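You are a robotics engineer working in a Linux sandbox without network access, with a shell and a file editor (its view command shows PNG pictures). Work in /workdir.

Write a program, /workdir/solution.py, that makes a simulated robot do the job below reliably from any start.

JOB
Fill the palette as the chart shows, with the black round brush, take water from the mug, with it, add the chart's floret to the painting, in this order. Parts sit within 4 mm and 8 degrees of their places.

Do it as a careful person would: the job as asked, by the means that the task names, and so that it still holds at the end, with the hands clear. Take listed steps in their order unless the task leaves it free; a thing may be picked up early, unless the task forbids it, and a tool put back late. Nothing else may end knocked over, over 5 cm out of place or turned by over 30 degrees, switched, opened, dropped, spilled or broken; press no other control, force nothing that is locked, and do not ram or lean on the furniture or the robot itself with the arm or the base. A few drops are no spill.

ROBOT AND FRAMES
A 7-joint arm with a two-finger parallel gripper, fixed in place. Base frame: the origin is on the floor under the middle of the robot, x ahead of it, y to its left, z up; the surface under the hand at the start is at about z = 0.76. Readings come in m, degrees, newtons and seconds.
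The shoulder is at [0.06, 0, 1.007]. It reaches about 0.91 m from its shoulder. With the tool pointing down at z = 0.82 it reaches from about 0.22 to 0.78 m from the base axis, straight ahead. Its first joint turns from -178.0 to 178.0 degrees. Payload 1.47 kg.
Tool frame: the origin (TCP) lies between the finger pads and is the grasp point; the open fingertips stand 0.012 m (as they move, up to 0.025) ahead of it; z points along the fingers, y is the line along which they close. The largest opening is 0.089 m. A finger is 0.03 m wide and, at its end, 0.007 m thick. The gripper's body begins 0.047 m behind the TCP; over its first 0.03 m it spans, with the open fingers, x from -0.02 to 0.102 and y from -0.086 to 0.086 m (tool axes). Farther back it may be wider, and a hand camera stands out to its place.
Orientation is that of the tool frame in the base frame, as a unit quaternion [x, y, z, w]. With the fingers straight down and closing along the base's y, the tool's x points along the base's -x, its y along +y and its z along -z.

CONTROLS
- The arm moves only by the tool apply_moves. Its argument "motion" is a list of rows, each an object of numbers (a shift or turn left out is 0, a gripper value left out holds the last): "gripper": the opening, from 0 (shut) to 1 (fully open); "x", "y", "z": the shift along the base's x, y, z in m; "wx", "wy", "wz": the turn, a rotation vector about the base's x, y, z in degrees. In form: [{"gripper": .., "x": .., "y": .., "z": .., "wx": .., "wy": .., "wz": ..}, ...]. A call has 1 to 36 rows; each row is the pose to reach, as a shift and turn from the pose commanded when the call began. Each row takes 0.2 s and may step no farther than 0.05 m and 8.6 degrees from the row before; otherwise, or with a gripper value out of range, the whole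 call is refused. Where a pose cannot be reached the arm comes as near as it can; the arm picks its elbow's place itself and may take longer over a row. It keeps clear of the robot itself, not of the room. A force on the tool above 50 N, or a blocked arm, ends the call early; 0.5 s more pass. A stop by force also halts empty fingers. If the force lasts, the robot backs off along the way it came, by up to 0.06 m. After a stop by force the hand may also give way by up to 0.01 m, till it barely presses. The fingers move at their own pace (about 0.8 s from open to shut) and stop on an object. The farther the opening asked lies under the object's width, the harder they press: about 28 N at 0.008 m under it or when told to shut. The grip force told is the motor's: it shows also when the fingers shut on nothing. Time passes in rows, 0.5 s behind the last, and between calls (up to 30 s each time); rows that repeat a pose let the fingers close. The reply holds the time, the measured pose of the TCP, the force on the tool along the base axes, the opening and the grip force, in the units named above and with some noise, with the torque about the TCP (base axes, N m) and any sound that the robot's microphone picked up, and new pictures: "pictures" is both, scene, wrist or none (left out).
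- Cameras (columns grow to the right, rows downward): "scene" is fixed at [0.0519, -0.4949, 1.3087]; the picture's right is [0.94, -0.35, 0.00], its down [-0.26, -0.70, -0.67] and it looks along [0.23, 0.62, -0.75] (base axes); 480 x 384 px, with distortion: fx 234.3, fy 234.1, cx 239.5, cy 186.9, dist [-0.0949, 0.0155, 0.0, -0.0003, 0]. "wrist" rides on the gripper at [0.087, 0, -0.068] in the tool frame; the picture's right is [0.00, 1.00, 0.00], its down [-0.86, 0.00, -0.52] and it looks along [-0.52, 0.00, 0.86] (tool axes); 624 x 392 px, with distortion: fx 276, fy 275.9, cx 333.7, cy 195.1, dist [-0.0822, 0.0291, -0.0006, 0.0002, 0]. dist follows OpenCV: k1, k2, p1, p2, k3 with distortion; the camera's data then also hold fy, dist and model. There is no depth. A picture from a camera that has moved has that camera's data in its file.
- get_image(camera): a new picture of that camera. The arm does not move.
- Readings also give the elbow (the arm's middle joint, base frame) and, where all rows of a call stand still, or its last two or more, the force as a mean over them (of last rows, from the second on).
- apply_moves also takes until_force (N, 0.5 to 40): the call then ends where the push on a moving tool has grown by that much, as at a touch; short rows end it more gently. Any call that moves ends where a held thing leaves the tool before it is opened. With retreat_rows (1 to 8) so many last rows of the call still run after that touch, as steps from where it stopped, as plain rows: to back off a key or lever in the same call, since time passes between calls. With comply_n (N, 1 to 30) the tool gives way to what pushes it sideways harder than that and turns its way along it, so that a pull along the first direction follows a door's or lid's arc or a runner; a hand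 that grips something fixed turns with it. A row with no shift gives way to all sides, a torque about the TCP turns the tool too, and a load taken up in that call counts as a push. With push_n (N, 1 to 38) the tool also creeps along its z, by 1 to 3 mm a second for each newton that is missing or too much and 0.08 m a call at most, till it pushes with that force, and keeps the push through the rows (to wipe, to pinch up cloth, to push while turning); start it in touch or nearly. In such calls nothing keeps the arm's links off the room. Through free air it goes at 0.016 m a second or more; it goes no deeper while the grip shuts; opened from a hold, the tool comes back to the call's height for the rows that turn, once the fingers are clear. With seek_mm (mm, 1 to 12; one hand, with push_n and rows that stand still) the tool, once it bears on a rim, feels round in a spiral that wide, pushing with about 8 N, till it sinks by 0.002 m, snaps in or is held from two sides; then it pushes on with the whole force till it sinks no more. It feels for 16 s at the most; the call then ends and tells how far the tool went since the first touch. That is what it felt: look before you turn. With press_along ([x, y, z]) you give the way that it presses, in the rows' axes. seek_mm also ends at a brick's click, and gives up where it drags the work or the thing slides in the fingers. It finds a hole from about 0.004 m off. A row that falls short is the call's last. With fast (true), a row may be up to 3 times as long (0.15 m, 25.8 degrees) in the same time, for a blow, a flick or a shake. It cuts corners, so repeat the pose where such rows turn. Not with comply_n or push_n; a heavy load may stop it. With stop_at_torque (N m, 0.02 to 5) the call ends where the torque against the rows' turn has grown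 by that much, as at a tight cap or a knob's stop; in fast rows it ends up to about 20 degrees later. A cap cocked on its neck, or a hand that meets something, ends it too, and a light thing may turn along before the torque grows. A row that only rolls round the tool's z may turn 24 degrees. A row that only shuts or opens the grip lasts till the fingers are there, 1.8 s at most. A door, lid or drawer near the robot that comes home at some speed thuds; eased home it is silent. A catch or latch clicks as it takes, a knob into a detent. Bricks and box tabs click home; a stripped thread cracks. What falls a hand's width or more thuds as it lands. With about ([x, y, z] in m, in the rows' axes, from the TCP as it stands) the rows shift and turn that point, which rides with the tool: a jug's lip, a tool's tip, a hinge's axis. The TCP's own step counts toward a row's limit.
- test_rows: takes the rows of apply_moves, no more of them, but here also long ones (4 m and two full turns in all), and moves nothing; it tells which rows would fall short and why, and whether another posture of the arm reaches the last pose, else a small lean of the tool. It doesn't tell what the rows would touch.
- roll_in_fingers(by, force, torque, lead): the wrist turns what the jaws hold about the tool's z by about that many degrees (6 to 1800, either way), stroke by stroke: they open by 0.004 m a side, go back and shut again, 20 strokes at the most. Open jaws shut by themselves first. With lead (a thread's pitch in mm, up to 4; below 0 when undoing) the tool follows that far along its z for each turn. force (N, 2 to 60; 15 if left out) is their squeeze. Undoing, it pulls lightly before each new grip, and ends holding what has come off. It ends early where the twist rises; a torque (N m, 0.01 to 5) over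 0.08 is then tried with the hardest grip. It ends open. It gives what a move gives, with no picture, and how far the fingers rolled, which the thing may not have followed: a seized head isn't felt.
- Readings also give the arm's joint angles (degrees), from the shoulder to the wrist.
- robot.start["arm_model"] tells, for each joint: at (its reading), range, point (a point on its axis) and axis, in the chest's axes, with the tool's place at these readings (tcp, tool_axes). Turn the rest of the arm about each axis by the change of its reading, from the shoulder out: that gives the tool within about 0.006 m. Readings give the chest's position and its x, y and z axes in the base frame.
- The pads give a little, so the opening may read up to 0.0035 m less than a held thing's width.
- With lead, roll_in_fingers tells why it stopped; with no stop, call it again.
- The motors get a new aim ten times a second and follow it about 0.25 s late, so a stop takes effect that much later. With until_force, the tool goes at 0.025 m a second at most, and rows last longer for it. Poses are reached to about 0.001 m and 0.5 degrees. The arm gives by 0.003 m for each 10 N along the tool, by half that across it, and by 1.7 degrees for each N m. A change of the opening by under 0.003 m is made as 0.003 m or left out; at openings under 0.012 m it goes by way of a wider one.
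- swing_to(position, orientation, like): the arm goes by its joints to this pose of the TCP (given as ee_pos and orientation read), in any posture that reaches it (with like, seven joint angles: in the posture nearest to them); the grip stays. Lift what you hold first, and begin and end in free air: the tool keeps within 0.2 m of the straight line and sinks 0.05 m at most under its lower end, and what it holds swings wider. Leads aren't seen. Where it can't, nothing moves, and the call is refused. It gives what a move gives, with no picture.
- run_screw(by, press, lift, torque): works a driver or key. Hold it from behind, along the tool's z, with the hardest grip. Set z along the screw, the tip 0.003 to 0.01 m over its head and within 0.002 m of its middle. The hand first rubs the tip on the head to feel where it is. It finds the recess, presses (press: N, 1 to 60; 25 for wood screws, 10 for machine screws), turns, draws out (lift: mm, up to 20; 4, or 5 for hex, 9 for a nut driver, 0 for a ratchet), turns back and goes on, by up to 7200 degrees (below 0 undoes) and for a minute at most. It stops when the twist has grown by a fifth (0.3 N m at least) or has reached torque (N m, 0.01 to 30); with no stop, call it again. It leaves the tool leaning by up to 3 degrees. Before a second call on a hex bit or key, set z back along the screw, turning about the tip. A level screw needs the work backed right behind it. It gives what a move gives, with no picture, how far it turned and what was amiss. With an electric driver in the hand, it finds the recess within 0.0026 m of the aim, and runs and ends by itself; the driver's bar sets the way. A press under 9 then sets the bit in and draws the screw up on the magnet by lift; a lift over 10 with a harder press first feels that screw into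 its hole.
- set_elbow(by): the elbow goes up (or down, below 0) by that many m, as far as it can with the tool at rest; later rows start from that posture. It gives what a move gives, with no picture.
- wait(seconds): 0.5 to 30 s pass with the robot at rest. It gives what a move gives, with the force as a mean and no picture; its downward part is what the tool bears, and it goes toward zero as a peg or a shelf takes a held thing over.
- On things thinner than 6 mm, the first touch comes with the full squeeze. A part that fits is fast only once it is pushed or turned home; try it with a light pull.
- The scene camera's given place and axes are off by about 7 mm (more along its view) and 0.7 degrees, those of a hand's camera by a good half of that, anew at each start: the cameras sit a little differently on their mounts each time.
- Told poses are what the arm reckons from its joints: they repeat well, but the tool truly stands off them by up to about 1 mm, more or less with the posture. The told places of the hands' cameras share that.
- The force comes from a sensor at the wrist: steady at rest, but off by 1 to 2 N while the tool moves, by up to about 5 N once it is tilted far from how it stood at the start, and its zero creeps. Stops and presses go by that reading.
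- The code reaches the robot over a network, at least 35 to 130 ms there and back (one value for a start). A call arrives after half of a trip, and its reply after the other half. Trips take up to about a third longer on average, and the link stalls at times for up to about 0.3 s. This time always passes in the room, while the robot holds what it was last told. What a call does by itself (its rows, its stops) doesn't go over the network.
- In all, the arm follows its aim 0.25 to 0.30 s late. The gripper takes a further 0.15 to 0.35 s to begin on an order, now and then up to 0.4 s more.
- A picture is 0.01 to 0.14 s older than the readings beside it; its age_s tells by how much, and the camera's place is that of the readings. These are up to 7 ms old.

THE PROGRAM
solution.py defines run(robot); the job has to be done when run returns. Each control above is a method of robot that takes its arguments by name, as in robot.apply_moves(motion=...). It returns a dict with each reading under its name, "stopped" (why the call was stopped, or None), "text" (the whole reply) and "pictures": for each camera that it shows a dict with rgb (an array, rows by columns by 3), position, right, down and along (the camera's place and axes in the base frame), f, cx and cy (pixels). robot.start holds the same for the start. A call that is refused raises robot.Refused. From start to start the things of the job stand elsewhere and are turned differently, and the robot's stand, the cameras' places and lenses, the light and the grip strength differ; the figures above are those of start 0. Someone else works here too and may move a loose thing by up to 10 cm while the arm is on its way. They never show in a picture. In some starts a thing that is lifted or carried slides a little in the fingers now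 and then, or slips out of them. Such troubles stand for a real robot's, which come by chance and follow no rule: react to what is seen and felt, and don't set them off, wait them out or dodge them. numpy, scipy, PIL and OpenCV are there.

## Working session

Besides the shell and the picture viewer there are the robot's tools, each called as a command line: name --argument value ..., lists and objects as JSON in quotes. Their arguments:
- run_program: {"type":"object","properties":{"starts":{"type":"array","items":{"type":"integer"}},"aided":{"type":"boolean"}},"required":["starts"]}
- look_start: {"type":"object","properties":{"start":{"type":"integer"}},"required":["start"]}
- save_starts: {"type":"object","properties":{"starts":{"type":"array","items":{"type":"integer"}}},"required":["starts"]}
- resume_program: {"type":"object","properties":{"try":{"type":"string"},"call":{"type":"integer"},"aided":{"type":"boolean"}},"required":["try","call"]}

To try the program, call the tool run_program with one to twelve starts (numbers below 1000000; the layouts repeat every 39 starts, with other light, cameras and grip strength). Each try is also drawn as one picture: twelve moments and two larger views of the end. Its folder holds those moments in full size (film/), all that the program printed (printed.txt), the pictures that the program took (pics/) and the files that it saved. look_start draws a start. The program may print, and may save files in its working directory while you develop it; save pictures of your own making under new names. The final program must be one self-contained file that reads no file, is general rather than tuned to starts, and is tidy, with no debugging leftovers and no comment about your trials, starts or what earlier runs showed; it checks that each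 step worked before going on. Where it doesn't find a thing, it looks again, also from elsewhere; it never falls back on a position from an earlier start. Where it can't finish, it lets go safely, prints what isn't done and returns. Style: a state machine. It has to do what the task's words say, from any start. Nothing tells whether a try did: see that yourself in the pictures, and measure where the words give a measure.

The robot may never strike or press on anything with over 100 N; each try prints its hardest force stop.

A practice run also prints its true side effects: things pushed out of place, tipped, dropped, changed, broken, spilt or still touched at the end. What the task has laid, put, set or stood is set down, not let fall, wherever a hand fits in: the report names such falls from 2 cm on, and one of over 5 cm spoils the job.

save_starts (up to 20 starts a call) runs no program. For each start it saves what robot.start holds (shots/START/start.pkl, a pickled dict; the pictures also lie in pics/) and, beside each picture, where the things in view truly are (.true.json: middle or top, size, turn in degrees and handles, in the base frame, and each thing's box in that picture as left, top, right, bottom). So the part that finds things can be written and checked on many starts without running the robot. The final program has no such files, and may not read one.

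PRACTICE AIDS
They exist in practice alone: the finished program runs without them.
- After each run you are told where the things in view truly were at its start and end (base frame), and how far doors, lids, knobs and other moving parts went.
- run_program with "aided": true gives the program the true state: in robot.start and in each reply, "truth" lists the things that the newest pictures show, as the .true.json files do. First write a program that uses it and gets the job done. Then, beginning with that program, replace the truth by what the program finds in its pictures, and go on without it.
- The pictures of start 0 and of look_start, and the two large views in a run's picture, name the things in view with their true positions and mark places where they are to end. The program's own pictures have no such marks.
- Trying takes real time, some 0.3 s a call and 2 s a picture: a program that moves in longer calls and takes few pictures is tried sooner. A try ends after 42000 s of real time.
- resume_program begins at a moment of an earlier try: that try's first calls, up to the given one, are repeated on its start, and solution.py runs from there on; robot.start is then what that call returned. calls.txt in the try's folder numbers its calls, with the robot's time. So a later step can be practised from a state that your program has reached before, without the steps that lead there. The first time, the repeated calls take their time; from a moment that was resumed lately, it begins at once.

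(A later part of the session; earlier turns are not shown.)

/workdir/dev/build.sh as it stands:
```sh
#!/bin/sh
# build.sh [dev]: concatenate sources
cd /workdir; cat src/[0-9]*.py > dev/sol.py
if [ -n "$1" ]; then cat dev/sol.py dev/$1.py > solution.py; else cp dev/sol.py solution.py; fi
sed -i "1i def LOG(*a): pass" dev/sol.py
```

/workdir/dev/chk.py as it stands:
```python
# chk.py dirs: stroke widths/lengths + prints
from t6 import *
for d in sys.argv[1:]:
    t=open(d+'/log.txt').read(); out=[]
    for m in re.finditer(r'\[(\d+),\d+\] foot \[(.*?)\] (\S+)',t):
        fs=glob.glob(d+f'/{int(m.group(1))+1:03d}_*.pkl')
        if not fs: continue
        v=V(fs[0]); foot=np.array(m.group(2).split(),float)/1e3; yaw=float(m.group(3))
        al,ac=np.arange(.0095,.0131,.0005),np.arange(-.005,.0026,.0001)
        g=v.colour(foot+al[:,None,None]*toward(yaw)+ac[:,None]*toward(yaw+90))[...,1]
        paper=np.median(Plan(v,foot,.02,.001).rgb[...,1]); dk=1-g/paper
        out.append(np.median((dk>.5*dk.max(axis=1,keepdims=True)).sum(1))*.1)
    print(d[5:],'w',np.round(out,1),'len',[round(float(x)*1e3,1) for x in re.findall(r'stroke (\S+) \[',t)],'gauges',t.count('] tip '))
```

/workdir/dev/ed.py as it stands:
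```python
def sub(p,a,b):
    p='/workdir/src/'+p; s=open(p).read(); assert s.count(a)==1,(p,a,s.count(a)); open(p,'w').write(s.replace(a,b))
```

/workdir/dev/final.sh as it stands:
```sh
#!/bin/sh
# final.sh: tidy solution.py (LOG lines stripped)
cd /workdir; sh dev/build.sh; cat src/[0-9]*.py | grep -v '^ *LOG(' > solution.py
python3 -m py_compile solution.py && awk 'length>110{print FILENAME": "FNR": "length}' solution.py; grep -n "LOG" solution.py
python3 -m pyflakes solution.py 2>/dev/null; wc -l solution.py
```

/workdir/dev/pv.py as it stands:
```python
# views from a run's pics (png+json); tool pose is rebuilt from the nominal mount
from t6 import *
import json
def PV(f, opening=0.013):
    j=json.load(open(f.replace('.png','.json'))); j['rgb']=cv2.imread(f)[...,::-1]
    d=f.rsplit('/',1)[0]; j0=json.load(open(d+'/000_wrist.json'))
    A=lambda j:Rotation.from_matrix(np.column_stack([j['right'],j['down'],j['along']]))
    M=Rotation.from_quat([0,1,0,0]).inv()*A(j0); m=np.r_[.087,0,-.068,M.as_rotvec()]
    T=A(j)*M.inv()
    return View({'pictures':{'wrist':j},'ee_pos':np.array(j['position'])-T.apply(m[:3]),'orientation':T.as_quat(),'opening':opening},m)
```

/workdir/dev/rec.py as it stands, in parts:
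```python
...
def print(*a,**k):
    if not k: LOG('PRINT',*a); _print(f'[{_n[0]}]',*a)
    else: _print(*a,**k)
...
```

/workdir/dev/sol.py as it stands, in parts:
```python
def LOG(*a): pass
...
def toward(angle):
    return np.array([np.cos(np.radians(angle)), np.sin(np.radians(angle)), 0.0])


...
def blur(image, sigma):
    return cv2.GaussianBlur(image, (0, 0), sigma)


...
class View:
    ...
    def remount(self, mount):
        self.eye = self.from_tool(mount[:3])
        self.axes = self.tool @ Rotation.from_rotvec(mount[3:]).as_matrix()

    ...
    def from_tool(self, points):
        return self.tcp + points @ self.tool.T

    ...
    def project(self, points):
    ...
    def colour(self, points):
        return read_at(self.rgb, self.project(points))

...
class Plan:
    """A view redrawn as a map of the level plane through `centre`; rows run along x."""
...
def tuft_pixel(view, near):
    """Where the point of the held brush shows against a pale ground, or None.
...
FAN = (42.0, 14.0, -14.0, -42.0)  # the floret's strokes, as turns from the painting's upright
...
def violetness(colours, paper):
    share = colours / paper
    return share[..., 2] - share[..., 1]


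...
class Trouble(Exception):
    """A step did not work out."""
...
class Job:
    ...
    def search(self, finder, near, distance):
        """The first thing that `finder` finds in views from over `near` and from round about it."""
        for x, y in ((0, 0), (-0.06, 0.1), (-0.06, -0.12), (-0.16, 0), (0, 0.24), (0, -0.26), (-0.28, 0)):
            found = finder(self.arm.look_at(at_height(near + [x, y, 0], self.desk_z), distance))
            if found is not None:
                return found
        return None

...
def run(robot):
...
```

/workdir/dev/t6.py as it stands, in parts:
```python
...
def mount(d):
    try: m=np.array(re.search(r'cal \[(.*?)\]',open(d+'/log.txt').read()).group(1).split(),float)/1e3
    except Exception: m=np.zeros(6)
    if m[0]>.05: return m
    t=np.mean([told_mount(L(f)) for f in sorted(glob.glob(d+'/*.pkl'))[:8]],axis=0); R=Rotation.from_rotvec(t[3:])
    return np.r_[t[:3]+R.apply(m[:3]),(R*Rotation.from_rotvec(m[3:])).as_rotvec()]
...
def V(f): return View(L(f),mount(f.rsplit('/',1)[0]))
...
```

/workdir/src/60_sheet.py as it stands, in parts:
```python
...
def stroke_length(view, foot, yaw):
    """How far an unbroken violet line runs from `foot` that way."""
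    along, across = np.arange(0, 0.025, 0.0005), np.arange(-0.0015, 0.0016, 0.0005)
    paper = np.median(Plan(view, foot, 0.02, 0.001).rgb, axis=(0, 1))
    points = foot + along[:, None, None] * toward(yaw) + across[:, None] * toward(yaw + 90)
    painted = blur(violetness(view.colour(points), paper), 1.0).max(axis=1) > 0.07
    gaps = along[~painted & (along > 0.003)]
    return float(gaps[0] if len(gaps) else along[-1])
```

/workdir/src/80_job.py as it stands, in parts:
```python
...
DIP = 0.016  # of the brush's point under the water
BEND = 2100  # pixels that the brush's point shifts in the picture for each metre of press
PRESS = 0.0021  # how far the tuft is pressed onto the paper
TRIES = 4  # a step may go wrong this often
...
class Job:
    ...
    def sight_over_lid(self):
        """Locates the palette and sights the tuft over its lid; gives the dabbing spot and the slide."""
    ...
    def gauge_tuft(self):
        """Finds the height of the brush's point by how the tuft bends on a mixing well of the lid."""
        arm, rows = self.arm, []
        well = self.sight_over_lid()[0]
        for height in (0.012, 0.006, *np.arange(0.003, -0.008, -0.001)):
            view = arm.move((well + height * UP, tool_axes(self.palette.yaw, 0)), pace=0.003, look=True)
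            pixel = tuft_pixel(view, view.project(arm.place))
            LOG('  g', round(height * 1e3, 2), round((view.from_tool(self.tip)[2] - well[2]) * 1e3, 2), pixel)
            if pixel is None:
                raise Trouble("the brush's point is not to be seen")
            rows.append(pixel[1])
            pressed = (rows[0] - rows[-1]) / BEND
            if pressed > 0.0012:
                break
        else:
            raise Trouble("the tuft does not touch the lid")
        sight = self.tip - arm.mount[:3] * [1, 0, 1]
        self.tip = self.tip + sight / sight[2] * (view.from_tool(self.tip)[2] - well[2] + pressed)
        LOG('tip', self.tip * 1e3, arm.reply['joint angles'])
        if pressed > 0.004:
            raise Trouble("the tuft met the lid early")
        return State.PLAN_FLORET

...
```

```bash
cd /workdir; python3 dev/chk.py runs/025_*; python3 dev/fl2.py runs/025_*; grep -h "paper\|  g \|] tip\|tuft" runs/025_start6005/log.txt | cut -c1-170; cat > dev/t22.py <<'EOF'
from t6 import *
import subprocess
for d in sys.argv[1:]:
    t=open(d+'/log.txt').read()
    m=re.search(r'paper \[(.*?)\] \[(.*?)\] (\S+)',t); h=np.array(m.group(1).split(),float); s=np.array(m.group(2).split(),float); dz=float(m.group(3))
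    w=subprocess.run(['python3','dev/chk.py',d],capture_output=True,text=True).stdout.split('w ')[1].split(' len')[0]
    g=re.findall(r'  g (\S+) (\S+) \[\s*\S+\s+(\S+)\s*\]',t)
    print(d[5:],'paper',np.round(h+s[2]-769,2),'desk',round(dz-760,2),'p-d',round(np.median(h)+s[2]-dz,2),'w',w,'g',[(a[1],round(float(g[0][2])-float(a[2]),1)) for a in g[-3:]])
EOF
python3 dev/t22.py runs/023_* runs/025_*
```

```text
025_start38 w [2.6 3.2 3.5 2.3] len [15.5, 16.0, 16.5, 16.5] gauges 1
025_start5004 w [2.3 2.4 2.3 2.3] len [15.0, 15.5, 15.5, 16.0] gauges 1
025_start6005 w [3.6 2.5 2.5 2.9] len [16.0, 15.5, 14.5, 15.5] gauges 1
025_start8007 w [2.4 2.2 2.2 2.4] len [14.5, 15.0, 15.0, 15.0] gauges 1
025_start38 4 stroke pictures; lengths mm [14.5, 14.5, 15.5, 15.3]
025_start5004 4 stroke pictures; lengths mm [13.8, 14.1, 13.6, 14.4]
025_start6005 4 stroke pictures; lengths mm [15.1, 14.8, 14.0, 15.3]
025_start8007 4 stroke pictures; lengths mm [15.2, 14.0, 15.1, 16.1]
[47,173] paper [1.1  0.8  0.93] [764.21  15.29 769.07] 760.0707918454882
[53,183] tuft [337.31  50.57] [ 73.56   0.   130.05] 1.6847443132847784
[57,189] tuft [337.31  50.36] [ 73.69   0.   129.96] 0.15642412353967697
[59,196] tuft [337.31  50.38] [ 73.68   0.   129.97] 0.014080806591573371
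[60,197]   g 12.0 12.01 [337.31  50.6 ]
[61,198]   g 6.0 5.77 [337.33  50.24]
[62,199]   g 3.0 2.57 [337.31  50.43]
[63,200]   g 2.0 1.67 [337.31  50.41]
[64,201]   g 1.0 0.57 [337.31  50.43]
[65,202]   g 0.0 -0.73 [337.31  50.29]
[66,203]   g -1.0 -1.73 [337.34  48.68]
[67,204]   g -2.0 -1.53 [337.34  49.07]
[68,205]   g -3.0 -3.63 [337.38  46.02]
[68,205] tip [ 73.75   0.   128.52] [7.2, 17.9, -3.0, 107.5, 1.2, 54.8, 14.6]
[71,208] tuft [337.31  50.36] [ 73.76   0.   128.51] 0.008782210414060992
[73,212] tuft [337.31  50.59] [ 73.63   0.   128.61] 0.16297300322781197
[75,216] tuft [337.31  50.75] [ 73.53   0.   128.68] 0.11600155333175406
[77,220] tuft [337.31  50.55] [ 73.65   0.   128.6 ] 0.1413155854642033
[79,224] tuft [337.31  50.55] [ 73.65   0.   128.6 ] 0.0003895231363618491
023_start21 paper [0.79 0.59 0.63] desk -0.03 p-d 9.66 w [3.3 3.1 3.4 3.3] g [('-0.37', 0.2), ('-1.27', 1.9), ('-1.93', 3.3)]
023_start22 paper [1.17 1.28 1.27] desk 0.28 p-d 9.99 w [2.5 3.1 3.2 2.6] g [('0.52', 0.5), ('-0.38', 2.5), ('-1.68', 3.9)]
023_start23 paper [0.27 0.17 0.27] desk -0.42 p-d 9.69 w [2.4 2.4 2.8 2.5] g [('-1.16', 0.5), ('-2.26', 1.5), ('-3.16', 2.8)]
023_start24 paper [0.97 1.08 0.97] desk 0.18 p-d 9.79 w [3.2 3.4 3.2 3.1] g [('-0.05', 0.5), ('-0.95', 2.1), ('-2.15', 3.7)]
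023_start25 paper [1.99 1.79 1.79] desk 0.57 p-d 10.22 w [2.8 2.8 2.3 2.4] g [('0.07', 0.1), ('-1.03', 1.1), ('-1.93', 2.8)]
023_start26 paper [0.67 0.97 1.39] desk 0.18 p-d 9.79 w [3.4 2.8 3.2 3.1] g [('-1.3', 0.2), ('-2.0', 1.4), ('-3.2', 3.2)]
023_start27 paper [0.56 0.79 0.89] desk -0.03 p-d 9.82 w [2.5 2.9 3.4 3.4] g [('1.63', -0.1), ('-0.17', 1.8), ('-1.27', 3.0)]
023_start28 paper [0.79 1.19 0.79] desk -0.02 p-d 9.81 w [3.5 3.1 2.5 3.1] g [('0.94', 0.1), ('-1.36', 1.9), ('-2.66', 3.7)]
023_start30 paper [0.41 0.67 0.47] desk -0.22 p-d 9.69 w [3.4 2.7 3.3 3.1] g [('0.9', 0.2), ('-0.66', 1.0), ('-2.06', 2.9)]
023_start31 paper [0.89 0.88 0.86] desk 0.07 p-d 9.81 w [2.7 3.6 2.4 4.4] g [('5.97', 2.3), ('2.77', 3.6), ('1.77', 5.6)]
023_start32 paper [0.78 0.39 0.48] desk -0.12 p-d 9.6 w [3.2 3.  2.6 3. ] g [('0.63', 0.1), ('-0.47', 1.5), ('-1.37', 3.2)]
023_start33 paper [0.68 0.68 0.28] desk -0.22 p-d 9.9 w [2.4 3.2 3.2 2.5] g [('-0.43', 1.2), ('-0.33', 1.2), ('-2.23', 4.4)]
025_start38 paper [0.2  0.28 0.48] desk -0.32 p-d 9.6 w [2.6 3.2 3.5 2.3] g [('0.84', 0.0), ('-0.16', 1.2), ('-1.06', 2.8)]
025_start5004 paper [0.68 0.68 0.71] desk -0.02 p-d 9.7 w [2.3 2.4 2.3 2.3] g [('0.9', 0.3), ('0.15', 1.5), ('-1.15', 3.5)]
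025_start6005 paper [1.17 0.87 1.  ] desk 0.07 p-d 9.93 w [3.6 2.5 2.5 2.9] g [('-1.73', 1.9), ('-1.53', 1.5), ('-3.63', 4.6)]
025_start8007 paper [1.19 1.04 0.9 ] desk 0.18 p-d 9.86 w [2.4 2.2 2.2 2.4] g [('1.85', 0.1), ('0.63', 2.3), ('-0.61', 4.3)]
```

View /workdir/v/a.png

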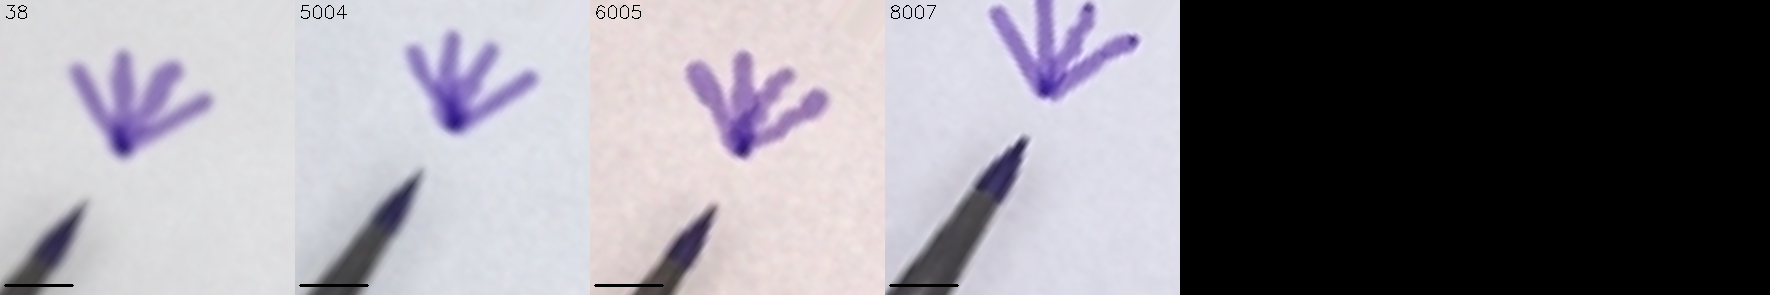

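```bash
cd /workdir && cat > dev/t23.py <<'EOF'
from pv import *
for d in sys.argv[1:]:
    print(d)
    for f in sorted(glob.glob(d+'/pics/*wrist.png'))[45:]:
        v=PV(f,.009)
        if v.tool[2,2]>-.999: continue
        v.remount(mount('runs/025_start6005'))
        tip=v.from_tool(np.array([.0737,0,.130])); px=tuft_pixel(v,v.project(tip))
        print('  ',f[-13:-10],np.round(tip*1e3,2),px, np.round(v.tool[2,0]*57.3,2))
EOF
python3 dev/t23.py runs/024_start6005 runs/025_start6005
```

```text
runs/024_start6005
   220 [662.17 -13.77 809.82] [337.329  49.81 ] -0.08
   221 [668.16  27.73 795.62] [337.316  50.303] -0.06
   227 [662.36 -15.23 810.58] [337.316  50.003] 0.08
   228 [669.22  26.5  797.18] [337.316  50.259] 0.1
   231 [662.58 -13.87 810.81] [337.329  49.925] -0.04
   233 [668.8   26.24 796.41] [337.316  50.6  ] -0.04
   234 [669.02  25.96 773.41] [337.316  50.645] -0.03
   235 [669.05  25.87 767.81] [337.316  50.389] -0.02
   236 [668.34  26.36 764.51] [337.316  50.627] -0.02
   237 [668.86  26.06 763.41] [337.316  50.531] -0.02
   238 [668.75  26.08 762.21] [337.316  50.628] -0.02
   239 [668.5   26.27 761.41] [337.316  50.374] -0.04
   240 [668.71  26.16 760.11] [337.356  48.016] -0.03
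   243 [757.54   7.43 800.4 ] [337.316  50.516] 0.01
   248 [757.34   9.67 800.09] [337.316  50.798] 0.06
   252 [757.43  11.99 800.07] [337.316  50.968] -0.29
   257 [760.16  13.06 800.28] [337.316  51.027] 0.11
   261 [757.93  10.09 815.51] [337.316  50.805] -0.03
runs/025_start6005
   219 [662.23 -12.08 810.01] [337.329  49.704] -0.06
   220 [667.51  28.81 795.42] [337.316  50.575] -0.07
   226 [663.36 -13.39 810.39] [337.329  49.939] 0.05
   227 [669.91  28.53 796.19] [337.316  50.36 ] 0.06
   231 [663.62 -12.71 810.58] [337.329  49.844] 0.07
   235 [669.7   28.82 796.99] [337.316  50.38 ] 0.06
   236 [669.75  28.83 773.38] [337.316  50.609] 0.07
   237 [668.97  28.79 767.15] [337.329  50.248] -0.2
   238 [668.97  29.12 764.05] [337.316  50.431] -0.2
   239 [668.79  28.96 762.95] [337.316  50.411] -0.23
   240 [668.79  29.05 762.15] [337.316  50.44 ] -0.22
   241 [669.06  27.97 760.85] [337.316  50.298] -0.2
   242 [668.8   28.02 759.66] [337.343  48.681] -0.23
   243 [668.96  28.01 759.75] [337.343  49.076] -0.21
   244 [668.65  27.86 757.86] [337.384  46.022] -0.24
   248 [759.14   9.86 799.01] [337.316  50.37 ] -0.03
   252 [759.45  12.72 799.05] [337.316  50.592] 0.24
   257 [759.87  14.13 798.89] [337.316  50.75 ] 0.04
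   261 [760.9   15.43 798.59] [337.316  50.557] 0.06
   265 [758.19  13.51 812.97] [337.316  50.556] -0.3
```

```bash
cd /workdir; grep -h "  g \|] tip\|tuft\|PRINT\|stroke" runs/023_start31/log.txt | cut -c1-100; cat > dev/t24.py <<'EOF'
from pv import *
def prof(v,foot,yaw):
    along, across = np.arange(0, 0.025, 0.0005), np.arange(-0.0015, 0.0016, 0.0005)
    paper = np.median(Plan(v, foot, 0.02, 0.001).rgb, axis=(0, 1))
    points = foot + along[:, None, None] * toward(yaw) + across[:, None] * toward(yaw + 90)
    c=v.colour(points)
    return blur(violetness(c, paper), 1.0).max(axis=1), (1-c[...,1]/paper[1]).max(axis=1)
R=[]
for d in sorted(glob.glob('runs/02[235]_*')):
    t=open(d+'/log.txt').read()
    for m in re.finditer(r'\[(\d+),\d+\] foot \[(.*?)\] (\S+)',t):
        v=V(glob.glob(d+f'/{int(m.group(1))+1:03d}_*.pkl')[0]); a,b=prof(v,np.array(m.group(2).split(),float)/1e3,float(m.group(3)))
        R.append([a[7:22].min(),np.median(a[14:24]),b[7:22].min(),np.median(b[14:24]),b[7:22].min()/b[18:26].max()])
print(len(R)); print(np.percentile(R,[0,5,50,100],axis=0))
v=PV('runs/024_start6005/pics/260_wrist.png',.009); v.remount(mount('runs/025_start6005'))
p=Plan(v,np.array([.766,.012,.77]),.02,.0002); i=np.unravel_index(blur(violetness(p.rgb,np.median(p.rgb,axis=(0,1)))*(p.rgb[...,2]>90),3).argmax(),p.grey.shape); foot=p.points[i]; print(foot)
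for a in FAN:
    x,y=prof(v,foot,a-13); print(np.round(x[6:30:1]*100).astype(int)); print(np.round(y[6:30]*100).astype(int))
EOF
ls runs/024_start6005/pics | grep "2[56].*png" | tr '\n' ' '; python3 dev/t24.py
```

```text
[10,27] PRINT GRIP_PAN: the pan is not where it was
[61,216] tuft [330.15  52.85] [ 73.79   0.   129.81] 0.990747704951731
[65,225] tuft [330.15  52.96] [ 73.72   0.   129.86] 0.08342506079992325
[67,229] tuft [330.16  53.22] [ 73.57   0.   129.97] 0.1926509364499944
[68,230]   g 12.0 12.06 [330.15  52.95]
[69,231]   g 6.0 5.96 [330.15  52.83]
[70,232]   g 3.0 3.26 [330.15  52.85]
[71,233]   g 2.0 2.27 [330.15  52.85]
[72,234]   g 1.0 1.17 [330.15  52.85]
[73,235]   g 0.0 0.17 [330.15  52.83]
[74,236]   g -1.0 -0.73 [330.14  51.87]
[75,237]   g -2.0 -2.03 [330.13  50.41]
[75,237] tip [ 73.62   0.   129.15] [24.4, 10.4, -14.4, 118.0, 3.2, 52.0, 19.4]
[78,240] tuft [330.15  53.02] [ 73.73   0.   129.07] 0.14350070236039236
[79,243] stroke 0.015 [23.4, 17.3, -20.2, 105.4, 7.6, 52.7, -7.0]
[80,244] tuft [330.16  53.37] [ 73.52   0.   129.22] 0.2610638908455972
[81,247] stroke 0.018000000000000002 [29.2, 18.3, -23.5, 104.6, 7.1, 52.9, 10.1]
[82,248] tuft [330.13  50.7 ] [ 75.13   0.   128.05] 1.9914354472161397
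[84,253] tuft [330.14  50.87] [ 75.03   0.   128.13] 0.13064102352852863
[85,254]   g 12.0 12.57 [330.13  50.52]
[86,255]   g 6.0 5.97 [330.13  50.61]
[87,256]   g 3.0 2.77 [330.12  49.35]
[88,257]   g 2.0 1.77 [330.1  47.4]
[88,257] tip [ 74.85   0.   131.39] [30.0, 10.4, -20.2, 117.9, 4.5, 52.8, 18.2]
[91,260] tuft [330.14  50.92] [ 74.82   0.   131.41] 0.03864945704163197
[92,263] stroke 0.0155 [37.2, 21.1, -30.2, 101.6, 9.3, 55.2, 25.0]
[93,264] tuft [330.14  50.96] [ 74.8    0.   131.42] 0.0275696544414311
[94,267] stroke 0.0175 [41.2, 25.5, -33.5, 96.4, 11.2, 58.0, 40.3]
[95,268] tuft [330.14  51.02] [ 74.76   0.   131.45] 0.04267491550940191
[97,275] PRINT The job is done.
125_wrist.png 126_wrist.png 251_wrist.png 252_wrist.png 256_wrist.png 257_wrist.png 260_wrist.png 261_wrist.png 267_wrist.png 268_wrist.png 88
[[0.16  0.17  0.297 0.321 0.6  ]
 [0.188 0.196 0.326 0.358 0.827]
 [0.239 0.253 0.423 0.441 0.928]
 [0.296 0.329 0.472 0.531 0.987]]
[0.77  0.008 0.77 ]
[21 20 21 22 22 20 17 12  8  7  6  6  5  5  4  3  2  1  0  0  0  1  1  1]
[42 42 43 45 45 45 41 25 10  8  3  3  3  6  9  4  2  1  0  0  0  1  1  1]
[22 21 22 22 21 18 13  9  6  7 10 14 16 17 14 10  7  4  1  0  0  0  0  0]
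[43 42 43 45 45 44 31 14  1  3 16 36 44 44 43 25  9  1  1  1  2  0  1  1]
[22 21 21 21 22 22 23 22 22 21 19 17 14 10  5  2  1  0  0  0  0  0  0  0]
[43 45 45 45 47 46 46 47 46 45 44 45 42 30  6  1  1  0  1  2  2  1  1  1]
[22 21 19 17 14 14 17 21 22 23 22 22 21 20 19 16 12  8  4  2  1  0  0  0]
[44 45 45 42 33 27 41 45 43 44 43 47 46 44 44 42 34 12  1  0  1  2  2  1]
```

```bash
cd /workdir && cat > dev/e1.py <<'EOF'
from ed import sub
sub('60_sheet.py', '''    painted = blur(violetness(view.colour(points), paper), 1.0).max(axis=1) > 0.07
''', '''    colours = view.colour(points)
    painted = ((blur(violetness(colours, paper), 1.0) > 0.07) & (colours[..., 1] < 0.8 * paper[1])).any(axis=1)
''')
sub('80_job.py', '''BEND = 2100  # pixels that the brush's point shifts in the picture for each metre of press
PRESS = 0.0021''', '''BEND = 1500  # pixels that the brush's point shifts in the picture for each metre of press
FIRST_BEND = 1.0  # and at the first touch
PRESS = 0.0023''')
sub('80_job.py', '''        arm, rows = self.arm, []
        well = self.sight_over_lid()[0]
        for height in (0.012, 0.006, *np.arange(0.003, -0.008, -0.001)):
''', '''        arm, heights, rows = self.arm, [], []
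        well = self.sight_over_lid()[0]
        for height in (0.015, 0.011, 0.007, 0.004, *np.arange(0.002, -0.009, -0.0007)):
''')
sub('80_job.py', '''            rows.append(pixel[1])
            pressed = (rows[0] - rows[-1]) / BEND
            if pressed > 0.0012:
                break
''', '''            heights.append(view.from_tool(self.tip)[2] - well[2])
            rows.append(pixel[1])
            pressed = (np.mean(rows[:2]) - rows - FIRST_BEND) / BEND
            if pressed[-1] > 0.0027:
                break
''')
sub('80_job.py', '''        self.tip = self.tip + sight / sight[2] * (view.from_tool(self.tip)[2] - well[2] + pressed)
        LOG('tip', self.tip * 1e3, arm.reply['joint angles'])
        if pressed > 0.004:
            raise Trouble("the tuft met the lid early")
''', '''        contacts = (heights + pressed)[pressed > 0.0005]
        self.tip = self.tip + sight / sight[2] * contacts.mean()
        LOG('tip', self.tip * 1e3, contacts * 1e3)
        if len(contacts) < 2 or np.ptp(contacts) > 0.002:
            raise Trouble("the readings of the tuft's bend do not bear each other out")
''')
EOF
python3 dev/e1.py; sh dev/final.sh; sh dev/build.sh rec
```

```text
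solution.py: 778: 111
1514 solution.py
```

run_program --starts '[40,41,42,43,44,45,51,77]'

```text
start 40: the program ran to its end; ended at 491 s after 235 calls; force stops 0; side effects: none; picture: runs/026_start40/film.png
truly, at the start (base frame, m): lemon yellow paint pan middle [0.579, 0.175, 0.764], turned -90.0 degrees; yellow ochre paint pan middle [0.558, -0.224, 0.764], turned -112.0 degrees; orange paint pan middle [0.5, -0.247, 0.764], turned -119.0 degrees; scarlet paint pan middle [0.641, 0.211, 0.764], turned -95.0 degrees; rose paint pan middle [0.552, -0.165, 0.764], turned -89.0 degrees; violet paint pan middle [0.631, 0.171, 0.764], turned -89.0 degrees; ultramarine paint pan middle [0.619, -0.24, 0.764], turned -105.0 degrees; turquoise paint pan middle [0.478, 0.232, 0.764], turned -74.0 degrees; sap green paint pan middle [0.607, -0.16, 0.764], turned -92.0 degrees; burnt sienna paint pan middle [0.483, 0.181, 0.764], turned -95.0 degrees; blue grey paint pan middle [0.558, 0.218, 0.764], turned -99.0 degrees; lamp black paint pan middle [0.483, -0.163, 0.764], turned -84.0 degrees; black round brush middle [0.755, -0.056, 0.774], turned -57.0 degrees; marbled mug middle [0.765, -0.218, 0.812], turned -98.0 degrees; begun flower painting middle [0.799, -0.003, 0.769], its own corners [[0.728, 0.075, 0.769], [0.701, -0.041, 0.769], [0.871, -0.081, 0.769], [0.898, 0.035, 0.769]], 100% lying open; folding palette middle [0.574, 0.003, 0.766], turned -101.0 degrees
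truly, at the end (base frame, m): lemon yellow paint pan middle [0.612, 0.1, 0.766], turned -101.0 degrees; yellow ochre paint pan middle [0.605, 0.061, 0.766], turned -101.0 degrees; orange paint pan middle [0.598, 0.024, 0.766], turned -101.0 degrees; scarlet paint pan middle [0.59, -0.013, 0.766], turned -101.0 degrees; rose paint pan middle [0.581, -0.052, 0.766], turned -101.0 degrees; violet paint pan middle [0.575, -0.088, 0.766], turned -102.0 degrees; ultramarine paint pan middle [0.574, 0.107, 0.766], turned -101.0 degrees; turquoise paint pan middle [0.567, 0.07, 0.766], turned -101.0 degrees; sap green paint pan middle [0.559, 0.032, 0.766], turned -101.0 degrees; burnt sienna paint pan middle [0.551, -0.006, 0.766], turned -101.0 degrees; blue grey paint pan middle [0.544, -0.044, 0.766], turned -101.0 degrees; lamp black paint pan middle [0.536, -0.081, 0.766], turned -101.0 degrees; black round brush middle [0.755, -0.056, 0.774], turned -60.0 degrees; marbled mug middle [0.765, -0.218, 0.812], turned -98.0 degrees; begun flower painting middle [0.799, -0.003, 0.769], its own corners [[0.728, 0.075, 0.769], [0.701, -0.041, 0.769], [0.871, -0.081, 0.769], [0.898, 0.035, 0.769]], 100% lying open; folding palette middle [0.574, 0.01, 0.766], turned -101.0 degrees
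truly, parts that move: palette lid turns from 0 (shut) to 180 (open) degrees: 180 at the start, 180 to 180 on the way, 180 at the end; pad cover turns from 0 (shut) to 184 (open) degrees: -0 at the start, -0 to -0 on the way, -0 at the end; brush tuft turns from 0 (shut) to 75 (open) degrees: 0 at the start, 0 to 0 on the way, 0 at the end
[85] The job is done.

start 41: the program ran to its end; ended at 532 s after 254 calls; force stops 0; side effects: none; picture: runs/026_start41/film.png
truly, at the start (base frame, m): lemon yellow paint pan middle [0.52, 0.323, 0.764], turned -82.0 degrees; yellow ochre paint pan middle [0.51, -0.083, 0.764], turned -98.0 degrees; orange paint pan middle [0.432, -0.079, 0.764], turned -103.0 degrees; scarlet paint pan middle [0.581, 0.358, 0.764], turned -80.0 degrees; rose paint pan middle [0.508, -0.005, 0.764], turned -70.0 degrees; violet paint pan middle [0.594, 0.309, 0.764], turned -110.0 degrees; ultramarine paint pan middle [0.571, -0.089, 0.764], turned -81.0 degrees; turquoise paint pan middle [0.461, 0.372, 0.764], turned -86.0 degrees; sap green paint pan middle [0.568, -0.005, 0.764], turned -99.0 degrees; burnt sienna paint pan middle [0.433, 0.316, 0.764], turned -59.0 degrees; blue grey paint pan middle [0.517, 0.369, 0.764], turned -86.0 degrees; lamp black paint pan middle [0.456, -0.034, 0.764], turned -95.0 degrees; black round brush middle [0.705, 0.094, 0.774], turned -57.0 degrees; marbled mug middle [0.723, -0.088, 0.812], turned -88.0 degrees; begun flower painting middle [0.75, 0.147, 0.769], its own corners [[0.678, 0.225, 0.769], [0.651, 0.109, 0.769], [0.821, 0.069, 0.769], [0.848, 0.185, 0.769]], 100% lying open; folding palette middle [0.524, 0.153, 0.766], turned -101.0 degrees
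truly, at the end (base frame, m): lemon yellow paint pan middle [0.562, 0.245, 0.766], turned -101.0 degrees; yellow ochre paint pan middle [0.554, 0.206, 0.766], turned -101.0 degrees; orange paint pan middle [0.548, 0.169, 0.766], turned -101.0 degrees; scarlet paint pan middle [0.541, 0.13, 0.766], turned -101.0 degrees; rose paint pan middle [0.533, 0.093, 0.766], turned -101.0 degrees; violet paint pan middle [0.526, 0.056, 0.766], turned -101.0 degrees; ultramarine paint pan middle [0.524, 0.252, 0.766], turned -101.0 degrees; turquoise paint pan middle [0.517, 0.214, 0.766], turned -101.0 degrees; sap green paint pan middle [0.509, 0.176, 0.766], turned -101.0 degrees; burnt sienna paint pan middle [0.502, 0.138, 0.766], turned -101.0 degrees; blue grey paint pan middle [0.495, 0.1, 0.766], turned -101.0 degrees; lamp black paint pan middle [0.487, 0.063, 0.766], turned -101.0 degrees; black round brush middle [0.704, 0.094, 0.774], turned -57.0 degrees; marbled mug middle [0.723, -0.088, 0.812], turned -88.0 degrees; begun flower painting middle [0.749, 0.147, 0.769], its own corners [[0.679, 0.225, 0.769], [0.65, 0.11, 0.769], [0.82, 0.068, 0.769], [0.849, 0.184, 0.769]], 100% lying open; folding palette middle [0.524, 0.154, 0.766], turned -101.0 degrees
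truly, parts that move: palette lid turns from 0 (shut) to 180 (open) degrees: 180 at the start, 180 to 180 on the way, 180 at the end; pad cover turns from 0 (shut) to 184 (open) degrees: -0 at the start, -0 to -0 on the way, -0 at the end; brush tuft turns from 0 (shut) to 75 (open) degrees: 0 at the start, 0 to 0.1 on the way, 0.1 at the end
[13] GRIP_PAN: the fingers missed the pan
[93] The job is done.

start 42: the program ran to its end; ended at 582 s after 276 calls; force stops 0; side effects: none; picture: runs/026_start42/film.png
truly, at the start (base frame, m): lemon yellow paint pan middle [0.498, 0.174, 0.764], turned -84.0 degrees; yellow ochre paint pan middle [0.524, -0.228, 0.764], turned -85.0 degrees; orange paint pan middle [0.428, -0.244, 0.764], turned -67.0 degrees; scarlet paint pan middle [0.575, 0.207, 0.764], turned -95.0 degrees; rose paint pan middle [0.497, -0.16, 0.764], turned -92.0 degrees; violet paint pan middle [0.571, 0.16, 0.764], turned -70.0 degrees; ultramarine paint pan middle [0.578, -0.249, 0.764], turned -89.0 degrees; turquoise paint pan middle [0.441, 0.226, 0.764], turned -87.0 degrees; sap green paint pan middle [0.561, -0.171, 0.764], turned -110.0 degrees; burnt sienna paint pan middle [0.431, 0.159, 0.764], turned -106.0 degrees; blue grey paint pan middle [0.489, 0.221, 0.764], turned -78.0 degrees; lamp black paint pan middle [0.429, -0.187, 0.764], turned -89.0 degrees; black round brush middle [0.705, -0.056, 0.774], turned -57.0 degrees; marbled mug middle [0.731, -0.228, 0.812], turned -89.0 degrees; begun flower painting middle [0.749, -0.003, 0.769], its own corners [[0.678, 0.075, 0.769], [0.651, -0.041, 0.769], [0.821, -0.081, 0.769], [0.848, 0.035, 0.769]], 100% lying open; eraser middle [0.53, 0.27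, 0.766], turned -20.0 degrees
truly, at the end (base frame, m): lemon yellow paint pan middle [0.563, 0.094, 0.766], turned -100.0 degrees; yellow ochre paint pan middle [0.558, 0.056, 0.766], turned -101.0 degrees; orange paint pan middle [0.549, 0.019, 0.766], turned -101.0 degrees; scarlet paint pan middle [0.542, -0.019, 0.766], turned -101.0 degrees; rose paint pan middle [0.535, -0.058, 0.766], turned -101.0 degrees; violet paint pan middle [0.529, -0.096, 0.766], turned -101.0 degrees; ultramarine paint pan middle [0.525, 0.101, 0.766], turned -100.0 degrees; turquoise paint pan middle [0.517, 0.064, 0.766], turned -101.0 degrees; sap green paint pan middle [0.511, 0.026, 0.766], turned -101.0 degrees; burnt sienna paint pan middle [0.504, -0.012, 0.766], turned -100.0 degrees; blue grey paint pan middle [0.495, -0.05, 0.766], turned -100.0 degrees; lamp black paint pan middle [0.489, -0.088, 0.766], turned -100.0 degrees; black round brush middle [0.706, -0.056, 0.774], turned -56.0 degrees; marbled mug middle [0.731, -0.228, 0.812], turned -89.0 degrees; begun flower painting middle [0.749, -0.003, 0.769], its own corners [[0.678, 0.075, 0.769], [0.651, -0.041, 0.769], [0.821, -0.081, 0.769], [0.848, 0.035, 0.769]], 100% lying open; folding palette middle [0.526, 0.003, 0.766], turned -101.0 degrees
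truly, parts that move: palette lid turns from 0 (shut) to 180 (open) degrees: 180 at the start, 180 to 180 on the way, 180 at the end; pad cover turns from 0 (shut) to 184 (open) degrees: -0 at the start, -0 to -0 on the way, -0 at the end; brush tuft turns from 0 (shut) to 75 (open) degrees: 0 at the start, 0 to 0 on the way, 0 at the end
[36] SEAT_PAN: a move was stopped (stopped in row 4: the held thing left the tool; the commanded pose is now the measured one)
[95] The job is done.

start 43: the program ran to its end; ended at 478 s after 231 calls; force stops 0; side effects: none; picture: runs/026_start43/film.png
truly, at the start (base frame, m): lemon yellow paint pan middle [0.566, 0.179, 0.764], turned -96.0 degrees; yellow ochre paint pan middle [0.559, -0.246, 0.764], turned -88.0 degrees; orange paint pan middle [0.482, -0.247, 0.764], turned -60.0 degrees; scarlet paint pan middle [0.628, 0.21, 0.764], turned -94.0 degrees; rose paint pan middle [0.557, -0.192, 0.764], turned -64.0 degrees; violet paint pan middle [0.633, 0.17, 0.764], turned -90.0 degrees; ultramarine paint pan middle [0.625, -0.209, 0.764], turned -83.0 degrees; turquoise paint pan middle [0.485, 0.207, 0.764], turned -74.0 degrees; sap green paint pan middle [0.631, -0.16, 0.764], turned -106.0 degrees; burnt sienna paint pan middle [0.5, 0.158, 0.764], turned -92.0 degrees; blue grey paint pan middle [0.563, 0.221, 0.764], turned -95.0 degrees; lamp black paint pan middle [0.484, -0.16, 0.764], turned -87.0 degrees; black round brush middle [0.755, -0.056, 0.774], turned -57.0 degrees; marbled mug middle [0.784, -0.229, 0.812], turned -85.0 degrees; begun flower painting middle [0.799, -0.003, 0.769], its own corners [[0.728, 0.075, 0.769], [0.701, -0.041, 0.769], [0.871, -0.081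, 0.769], [0.898, 0.035, 0.769]], 100% lying open; folding palette middle [0.574, 0.003, 0.766], turned -101.0 degrees
truly, at the end (base frame, m): lemon yellow paint pan middle [0.613, 0.094, 0.766], turned -101.0 degrees; yellow ochre paint pan middle [0.605, 0.057, 0.766], turned -100.0 degrees; orange paint pan middle [0.598, 0.018, 0.766], turned -101.0 degrees; scarlet paint pan middle [0.59, -0.019, 0.766], turned -101.0 degrees; rose paint pan middle [0.584, -0.056, 0.766], turned -101.0 degrees; violet paint pan middle [0.577, -0.096, 0.766], turned -100.0 degrees; ultramarine paint pan middle [0.574, 0.101, 0.766], turned -101.0 degrees; turquoise paint pan middle [0.566, 0.063, 0.766], turned -101.0 degrees; sap green paint pan middle [0.56, 0.026, 0.766], turned -101.0 degrees; burnt sienna paint pan middle [0.552, -0.013, 0.766], turned -101.0 degrees; blue grey paint pan middle [0.545, -0.049, 0.766], turned -101.0 degrees; lamp black paint pan middle [0.538, -0.088, 0.766], turned -101.0 degrees; black round brush middle [0.757, -0.057, 0.774], turned -57.0 degrees; marbled mug middle [0.784, -0.229, 0.812], turned -85.0 degrees; begun flower painting middle [0.8, -0.002, 0.769], its own corners [[0.728, 0.075, 0.769], [0.701, -0.041, 0.769], [0.872, -0.08, 0.769], [0.898, 0.036, 0.769]], 100% lying open; folding palette middle [0.575, 0.003, 0.766], turned -101.0 degrees
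truly, parts that move: palette lid turns from 0 (shut) to 180 (open) degrees: 180 at the start, 180 to 180 on the way, 180 at the end; pad cover turns from 0 (shut) to 184 (open) degrees: -0 at the start, -0 to -0 on the way, -0 at the end; brush tuft turns from 0 (shut) to 75 (open) degrees: 0 at the start, 0 to 0 on the way, 0 at the end
[84] The job is done.

start 44: the program ran to its end; ended at 569 s after 270 calls; force stops 0; side effects: none; picture: runs/026_start44/film.png
truly, at the start (base frame, m): lemon yellow paint pan middle [0.505, 0.212, 0.764], turned -64.0 degrees; yellow ochre paint pan middle [0.523, -0.177, 0.764], turned -96.0 degrees; orange paint pan middle [0.438, -0.185, 0.764], turned -95.0 degrees; scarlet paint pan middle [0.563, 0.251, 0.764], turned -89.0 degrees; rose paint pan middle [0.513, -0.104, 0.764], turned -82.0 degrees; violet paint pan middle [0.571, 0.212, 0.764], turned -93.0 degrees; ultramarine paint pan middle [0.576, -0.164, 0.764], turned -92.0 degrees; turquoise paint pan middle [0.433, 0.285, 0.764], turned -88.0 degrees; sap green paint pan middle [0.566, -0.115, 0.764], turned -95.0 degrees; burnt sienna paint pan middle [0.455, 0.223, 0.764], turned -93.0 degrees; blue grey paint pan middle [0.491, 0.271, 0.764], turned -92.0 degrees; lamp black paint pan middle [0.426, -0.129, 0.764], turned -91.0 degrees; black round brush middle [0.705, -0.006, 0.774], turned -57.0 degrees; marbled mug middle [0.711, -0.168, 0.812], turned -93.0 degrees; begun flower painting middle [0.75, 0.047, 0.769], its own corners [[0.678, 0.125, 0.769], [0.651, 0.009, 0.769], [0.821, -0.031, 0.769], [0.848, 0.085, 0.769]], 100% lying open; eraser middle [0.53, 0.32, 0.766], turned -20.0 degrees
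truly, at the end (base frame, m): lemon yellow paint pan middle [0.561, 0.143, 0.766], turned -100.0 degrees; yellow ochre paint pan middle [0.555, 0.105, 0.766], turned -102.0 degrees; orange paint pan middle [0.548, 0.068, 0.766], turned -101.0 degrees; scarlet paint pan middle [0.54, 0.03, 0.766], turned -101.0 degrees; rose paint pan middle [0.533, -0.009, 0.766], turned -101.0 degrees; violet paint pan middle [0.526, -0.046, 0.766], turned -101.0 degrees; ultramarine paint pan middle [0.524, 0.15, 0.766], turned -103.0 degrees; turquoise paint pan middle [0.516, 0.112, 0.766], turned -101.0 degrees; sap green paint pan middle [0.509, 0.074, 0.766], turned -101.0 degrees; burnt sienna paint pan middle [0.502, 0.037, 0.766], turned -101.0 degrees; blue grey paint pan middle [0.495, -0.001, 0.766], turned -101.0 degrees; lamp black paint pan middle [0.487, -0.039, 0.766], turned -101.0 degrees; black round brush middle [0.705, -0.006, 0.774], turned -57.0 degrees; marbled mug middle [0.711, -0.168, 0.812], turned -93.0 degrees; begun flower painting middle [0.749, 0.047, 0.769], its own corners [[0.678, 0.125, 0.769], [0.651, 0.009, 0.769], [0.821, -0.031, 0.769], [0.848, 0.085, 0.769]], 100% lying open; folding palette middle [0.524, 0.052, 0.766], turned -101.0 degrees
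truly, parts that move: palette lid turns from 0 (shut) to 180 (open) degrees: 180 at the start, 180 to 180 on the way, 180 at the end; pad cover turns from 0 (shut) to 184 (open) degrees: -0 at the start, -0 to -0 on the way, -0 at the end; brush tuft turns from 0 (shut) to 75 (open) degrees: 0 at the start, 0 to 0 on the way, 0 at the end; brush tuft turns from 0 (shut) to 75 (open) degrees: 0 at the start, 0 to 0 on the way, 0 at the end; brush tuft turns from 0 (shut) to 75 (open) degrees: 0 at the start, 0 to 0 on the way, 0 at the end; brush tuft turns from 0 (shut) to 75 (open) degrees: 0 at the start, 0 to 0 on the way, 0 at the end; brush tuft turns from 0 (shut) to 75 (open) degrees: 0 at the start, 0 to 0 on the way, 0 at the end; brush tuft turns from 0 (shut) to 75 (open) degrees: 0 at the start, 0 to 0 on the way, 0 at the end
[22] GRIP_PAN: the pan is not where it was
[92] The job is done.

start 45: the program ran to its end; ended at 507 s after 239 calls; force stops 0; side effects: none; picture: runs/026_start45/film.png
truly, at the start (base frame, m): lemon yellow paint pan middle [0.526, 0.217, 0.764], turned -81.0 degrees; yellow ochre paint pan middle [0.514, -0.2, 0.764], turned -88.0 degrees; orange paint pan middle [0.46, -0.17, 0.764], turned -94.0 degrees; scarlet paint pan middle [0.596, 0.274, 0.764], turned -99.0 degrees; rose paint pan middle [0.511, -0.137, 0.764], turned -81.0 degrees; violet paint pan middle [0.578, 0.223, 0.764], turned -101.0 degrees; ultramarine paint pan middle [0.569, -0.188, 0.764], turned -79.0 degrees; turquoise paint pan middle [0.426, 0.28, 0.764], turned -77.0 degrees; sap green paint pan middle [0.571, -0.126, 0.764], turned -86.0 degrees; burnt sienna paint pan middle [0.474, 0.225, 0.764], turned -111.0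 degrees; blue grey paint pan middle [0.493, 0.268, 0.764], turned -92.0 degrees; lamp black paint pan middle [0.446, -0.115, 0.764], turned -78.0 degrees; black round brush middle [0.705, -0.006, 0.774], turned -57.0 degrees; marbled mug middle [0.717, -0.208, 0.812], turned -102.0 degrees; begun flower painting middle [0.75, 0.047, 0.769], its own corners [[0.678, 0.125, 0.769], [0.651, 0.009, 0.769], [0.821, -0.031, 0.769], [0.848, 0.085, 0.769]], 100% lying open; blotting cloth middle [0.538, -0.337, 0.763], its own corners [[0.446, -0.258, 0.763], [0.458, -0.425, 0.763], [0.625, -0.414, 0.766], [0.613, -0.248, 0.763]], 100% lying open
truly, at the end (base frame, m): lemon yellow paint pan middle [0.562, 0.144, 0.766], turned -101.0 degrees; yellow ochre paint pan middle [0.555, 0.106, 0.766], turned -101.0 degrees; orange paint pan middle [0.548, 0.069, 0.766], turned -101.0 degrees; scarlet paint pan middle [0.541, 0.031, 0.766], turned -101.0 degrees; rose paint pan middle [0.534, -0.007, 0.766], turned -101.0 degrees; violet paint pan middle [0.526, -0.045, 0.766], turned -100.0 degrees; ultramarine paint pan middle [0.524, 0.152, 0.766], turned -101.0 degrees; turquoise paint pan middle [0.517, 0.115, 0.766], turned -101.0 degrees; sap green paint pan middle [0.509, 0.076, 0.766], turned -101.0 degrees; burnt sienna paint pan middle [0.501, 0.038, 0.766], turned -101.0 degrees; blue grey paint pan middle [0.495, 0.001, 0.766], turned -101.0 degrees; lamp black paint pan middle [0.487, -0.037, 0.766], turned -101.0 degrees; black round brush middle [0.706, -0.005, 0.774], turned -56.0 degrees; marbled mug middle [0.717, -0.208, 0.812], turned -102.0 degrees; begun flower painting middle [0.749, 0.048, 0.769], its own corners [[0.678, 0.126, 0.769], [0.651, 0.01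, 0.769], [0.821, -0.03, 0.769], [0.848, 0.086, 0.769]], 100% lying open; folding palette middle [0.525, 0.054, 0.766], turned -101.0 degrees
truly, parts that move: palette lid turns from 0 (shut) to 180 (open) degrees: 180 at the start, 180 to 180 on the way, 180 at the end; pad cover turns from 0 (shut) to 184 (open) degrees: -0 at the start, -0 to -0 on the way, -0 at the end; brush tuft turns from 0 (shut) to 75 (open) degrees: 0 at the start, 0 to 0 on the way, 0 at the end
[86] The job is done.

start 51: the program ran to its end; ended at 549 s after 268 calls; force stops 0; side effects: none; picture: runs/026_start51/film.png
truly, at the start (base frame, m): lemon yellow paint pan middle [0.55, 0.226, 0.764], turned -81.0 degrees; yellow ochre paint pan middle [0.564, -0.167, 0.764], turned -88.0 degrees; orange paint pan middle [0.477, -0.18, 0.764], turned -63.0 degrees; scarlet paint pan middle [0.62, 0.271, 0.764], turned -94.0 degrees; rose paint pan middle [0.57, -0.123, 0.764], turned -89.0 degrees; violet paint pan middle [0.615, 0.233, 0.764], turned -102.0 degrees; ultramarine paint pan middle [0.641, -0.158, 0.764], turned -84.0 degrees; turquoise paint pan middle [0.491, 0.276, 0.764], turned -83.0 degrees; sap green paint pan middle [0.644, -0.115, 0.764], turned -95.0 degrees; burnt sienna paint pan middle [0.495, 0.208, 0.764], turned -92.0 degrees; blue grey paint pan middle [0.559, 0.265, 0.764], turned -92.0 degrees; lamp black paint pan middle [0.479, -0.125, 0.764], turned -112.0 degrees; black round brush middle [0.755, -0.006, 0.774], turned -57.0 degrees; marbled mug middle [0.791, -0.185, 0.812], turned -94.0 degrees; begun flower painting middle [0.8, 0.047, 0.769], its own corners [[0.728, 0.125, 0.769], [0.701, 0.009, 0.769],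 [0.871, -0.031, 0.769], [0.898, 0.085, 0.769]], 100% lying open; graphite pencil middle [0.59, 0.395, 0.764], turned 4.0 degrees
truly, at the end (base frame, m): lemon yellow paint pan middle [0.613, 0.144, 0.766], turned -101.0 degrees; yellow ochre paint pan middle [0.606, 0.106, 0.766], turned -101.0 degrees; orange paint pan middle [0.599, 0.069, 0.766], turned -101.0 degrees; scarlet paint pan middle [0.59, 0.03, 0.766], turned -101.0 degrees; rose paint pan middle [0.585, -0.007, 0.766], turned -100.0 degrees; violet paint pan middle [0.576, -0.045, 0.766], turned -101.0 degrees; ultramarine paint pan middle [0.575, 0.151, 0.766], turned -100.0 degrees; turquoise paint pan middle [0.567, 0.113, 0.766], turned -101.0 degrees; sap green paint pan middle [0.56, 0.076, 0.766], turned -101.0 degrees; burnt sienna paint pan middle [0.553, 0.038, 0.766], turned -101.0 degrees; blue grey paint pan middle [0.546, -0.001, 0.766], turned -100.0 degrees; lamp black paint pan middle [0.539, -0.037, 0.766], turned -101.0 degrees; black round brush middle [0.755, -0.005, 0.774], turned -56.0 degrees; marbled mug middle [0.791, -0.185, 0.812], turned -94.0 degrees; begun flower painting middle [0.8, 0.047, 0.769], its own corners [[0.729, 0.125, 0.769], [0.701, 0.01, 0.769], [0.871, -0.031, 0.769], [0.899, 0.084, 0.769]], 100% lying open; folding palette middle [0.576, 0.053, 0.766], turned -101.0 degrees
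truly, parts that move: palette lid turns from 0 (shut) to 180 (open) degrees: 180 at the start, 180 to 180 on the way, 180 at the end; pad cover turns from 0 (shut) to 184 (open) degrees: -0 at the start, -0 to -0 on the way, -0 at the end; brush tuft turns from 0 (shut) to 75 (open) degrees: 0 at the start, 0 to 0 on the way, 0 at the end
[41] SEAT_PAN: a move was stopped (stopped in row 6: the held thing left the tool; the commanded pose is now the measured one)
[95] The job is done.

start 77: the program ran to its end; ended at 492 s after 229 calls; force stops 0; side effects: none; picture: runs/026_start77/film.png
truly, at the start (base frame, m): lemon yellow paint pan middle [0.569, 0.161, 0.764], turned -87.0 degrees; yellow ochre paint pan middle [0.551, -0.217, 0.764], turned -90.0 degrees; orange paint pan middle [0.48, -0.227, 0.764], turned -88.0 degrees; scarlet paint pan middle [0.629, 0.222, 0.764], turned -95.0 degrees; rose paint pan middle [0.564, -0.172, 0.764], turned -97.0 degrees; violet paint pan middle [0.643, 0.171, 0.764], turned -99.0 degrees; ultramarine paint pan middle [0.637, -0.25, 0.764], turned -104.0 degrees; turquoise paint pan middle [0.493, 0.233, 0.764], turned -116.0 degrees; sap green paint pan middle [0.633, -0.167, 0.764], turned -93.0 degrees; burnt sienna paint pan middle [0.476, 0.186, 0.764], turned -78.0 degrees; blue grey paint pan middle [0.543, 0.213, 0.764], turned -85.0 degrees; lamp black paint pan middle [0.486, -0.171, 0.764], turned -95.0 degrees; black round brush middle [0.755, -0.056, 0.774], turned -57.0 degrees; marbled mug middle [0.777, -0.24, 0.812], turned -99.0 degrees; begun flower painting middle [0.799, -0.003, 0.769], its own corners [[0.728, 0.075, 0.769], [0.701, -0.041, 0.769], [0.871, -0.081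, 0.769], [0.898, 0.035, 0.769]], 100% lying open; eraser middle [0.58, 0.27, 0.766], turned -20.0 degrees
truly, at the end (base frame, m): lemon yellow paint pan middle [0.61, 0.093, 0.766], turned -101.0 degrees; yellow ochre paint pan middle [0.603, 0.056, 0.766], turned -101.0 degrees; orange paint pan middle [0.596, 0.019, 0.766], turned -101.0 degrees; scarlet paint pan middle [0.589, -0.02, 0.766], turned -100.0 degrees; rose paint pan middle [0.582, -0.059, 0.766], turned -101.0 degrees; violet paint pan middle [0.574, -0.096, 0.766], turned -100.0 degrees; ultramarine paint pan middle [0.572, 0.099, 0.766], turned -100.0 degrees; turquoise paint pan middle [0.565, 0.062, 0.766], turned -100.0 degrees; sap green paint pan middle [0.558, 0.025, 0.766], turned -101.0 degrees; burnt sienna paint pan middle [0.549, -0.012, 0.766], turned -101.0 degrees; blue grey paint pan middle [0.543, -0.051, 0.766], turned -101.0 degrees; lamp black paint pan middle [0.536, -0.089, 0.766], turned -101.0 degrees; black round brush middle [0.757, -0.057, 0.774], turned -57.0 degrees; marbled mug middle [0.777, -0.24, 0.812], turned -99.0 degrees; begun flower painting middle [0.8, -0.003, 0.769], its own corners [[0.729, 0.075, 0.769], [0.701, -0.04, 0.769], [0.872, -0.081, 0.769], [0.899, 0.035, 0.769]], 100% lying open; folding palette middle [0.572, 0.002, 0.766], turned -101.0 degrees
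truly, parts that move: palette lid turns from 0 (shut) to 180 (open) degrees: 180 at the start, 180 to 180 on the way, 180 at the end; pad cover turns from 0 (shut) to 184 (open) degrees: -0 at the start, -0 to -0 on the way, -0 at the end; brush tuft turns from 0 (shut) to 75 (open) degrees: 0 at the start, 0 to 0 on the way, 0 at the end
[85] The job is done.
```

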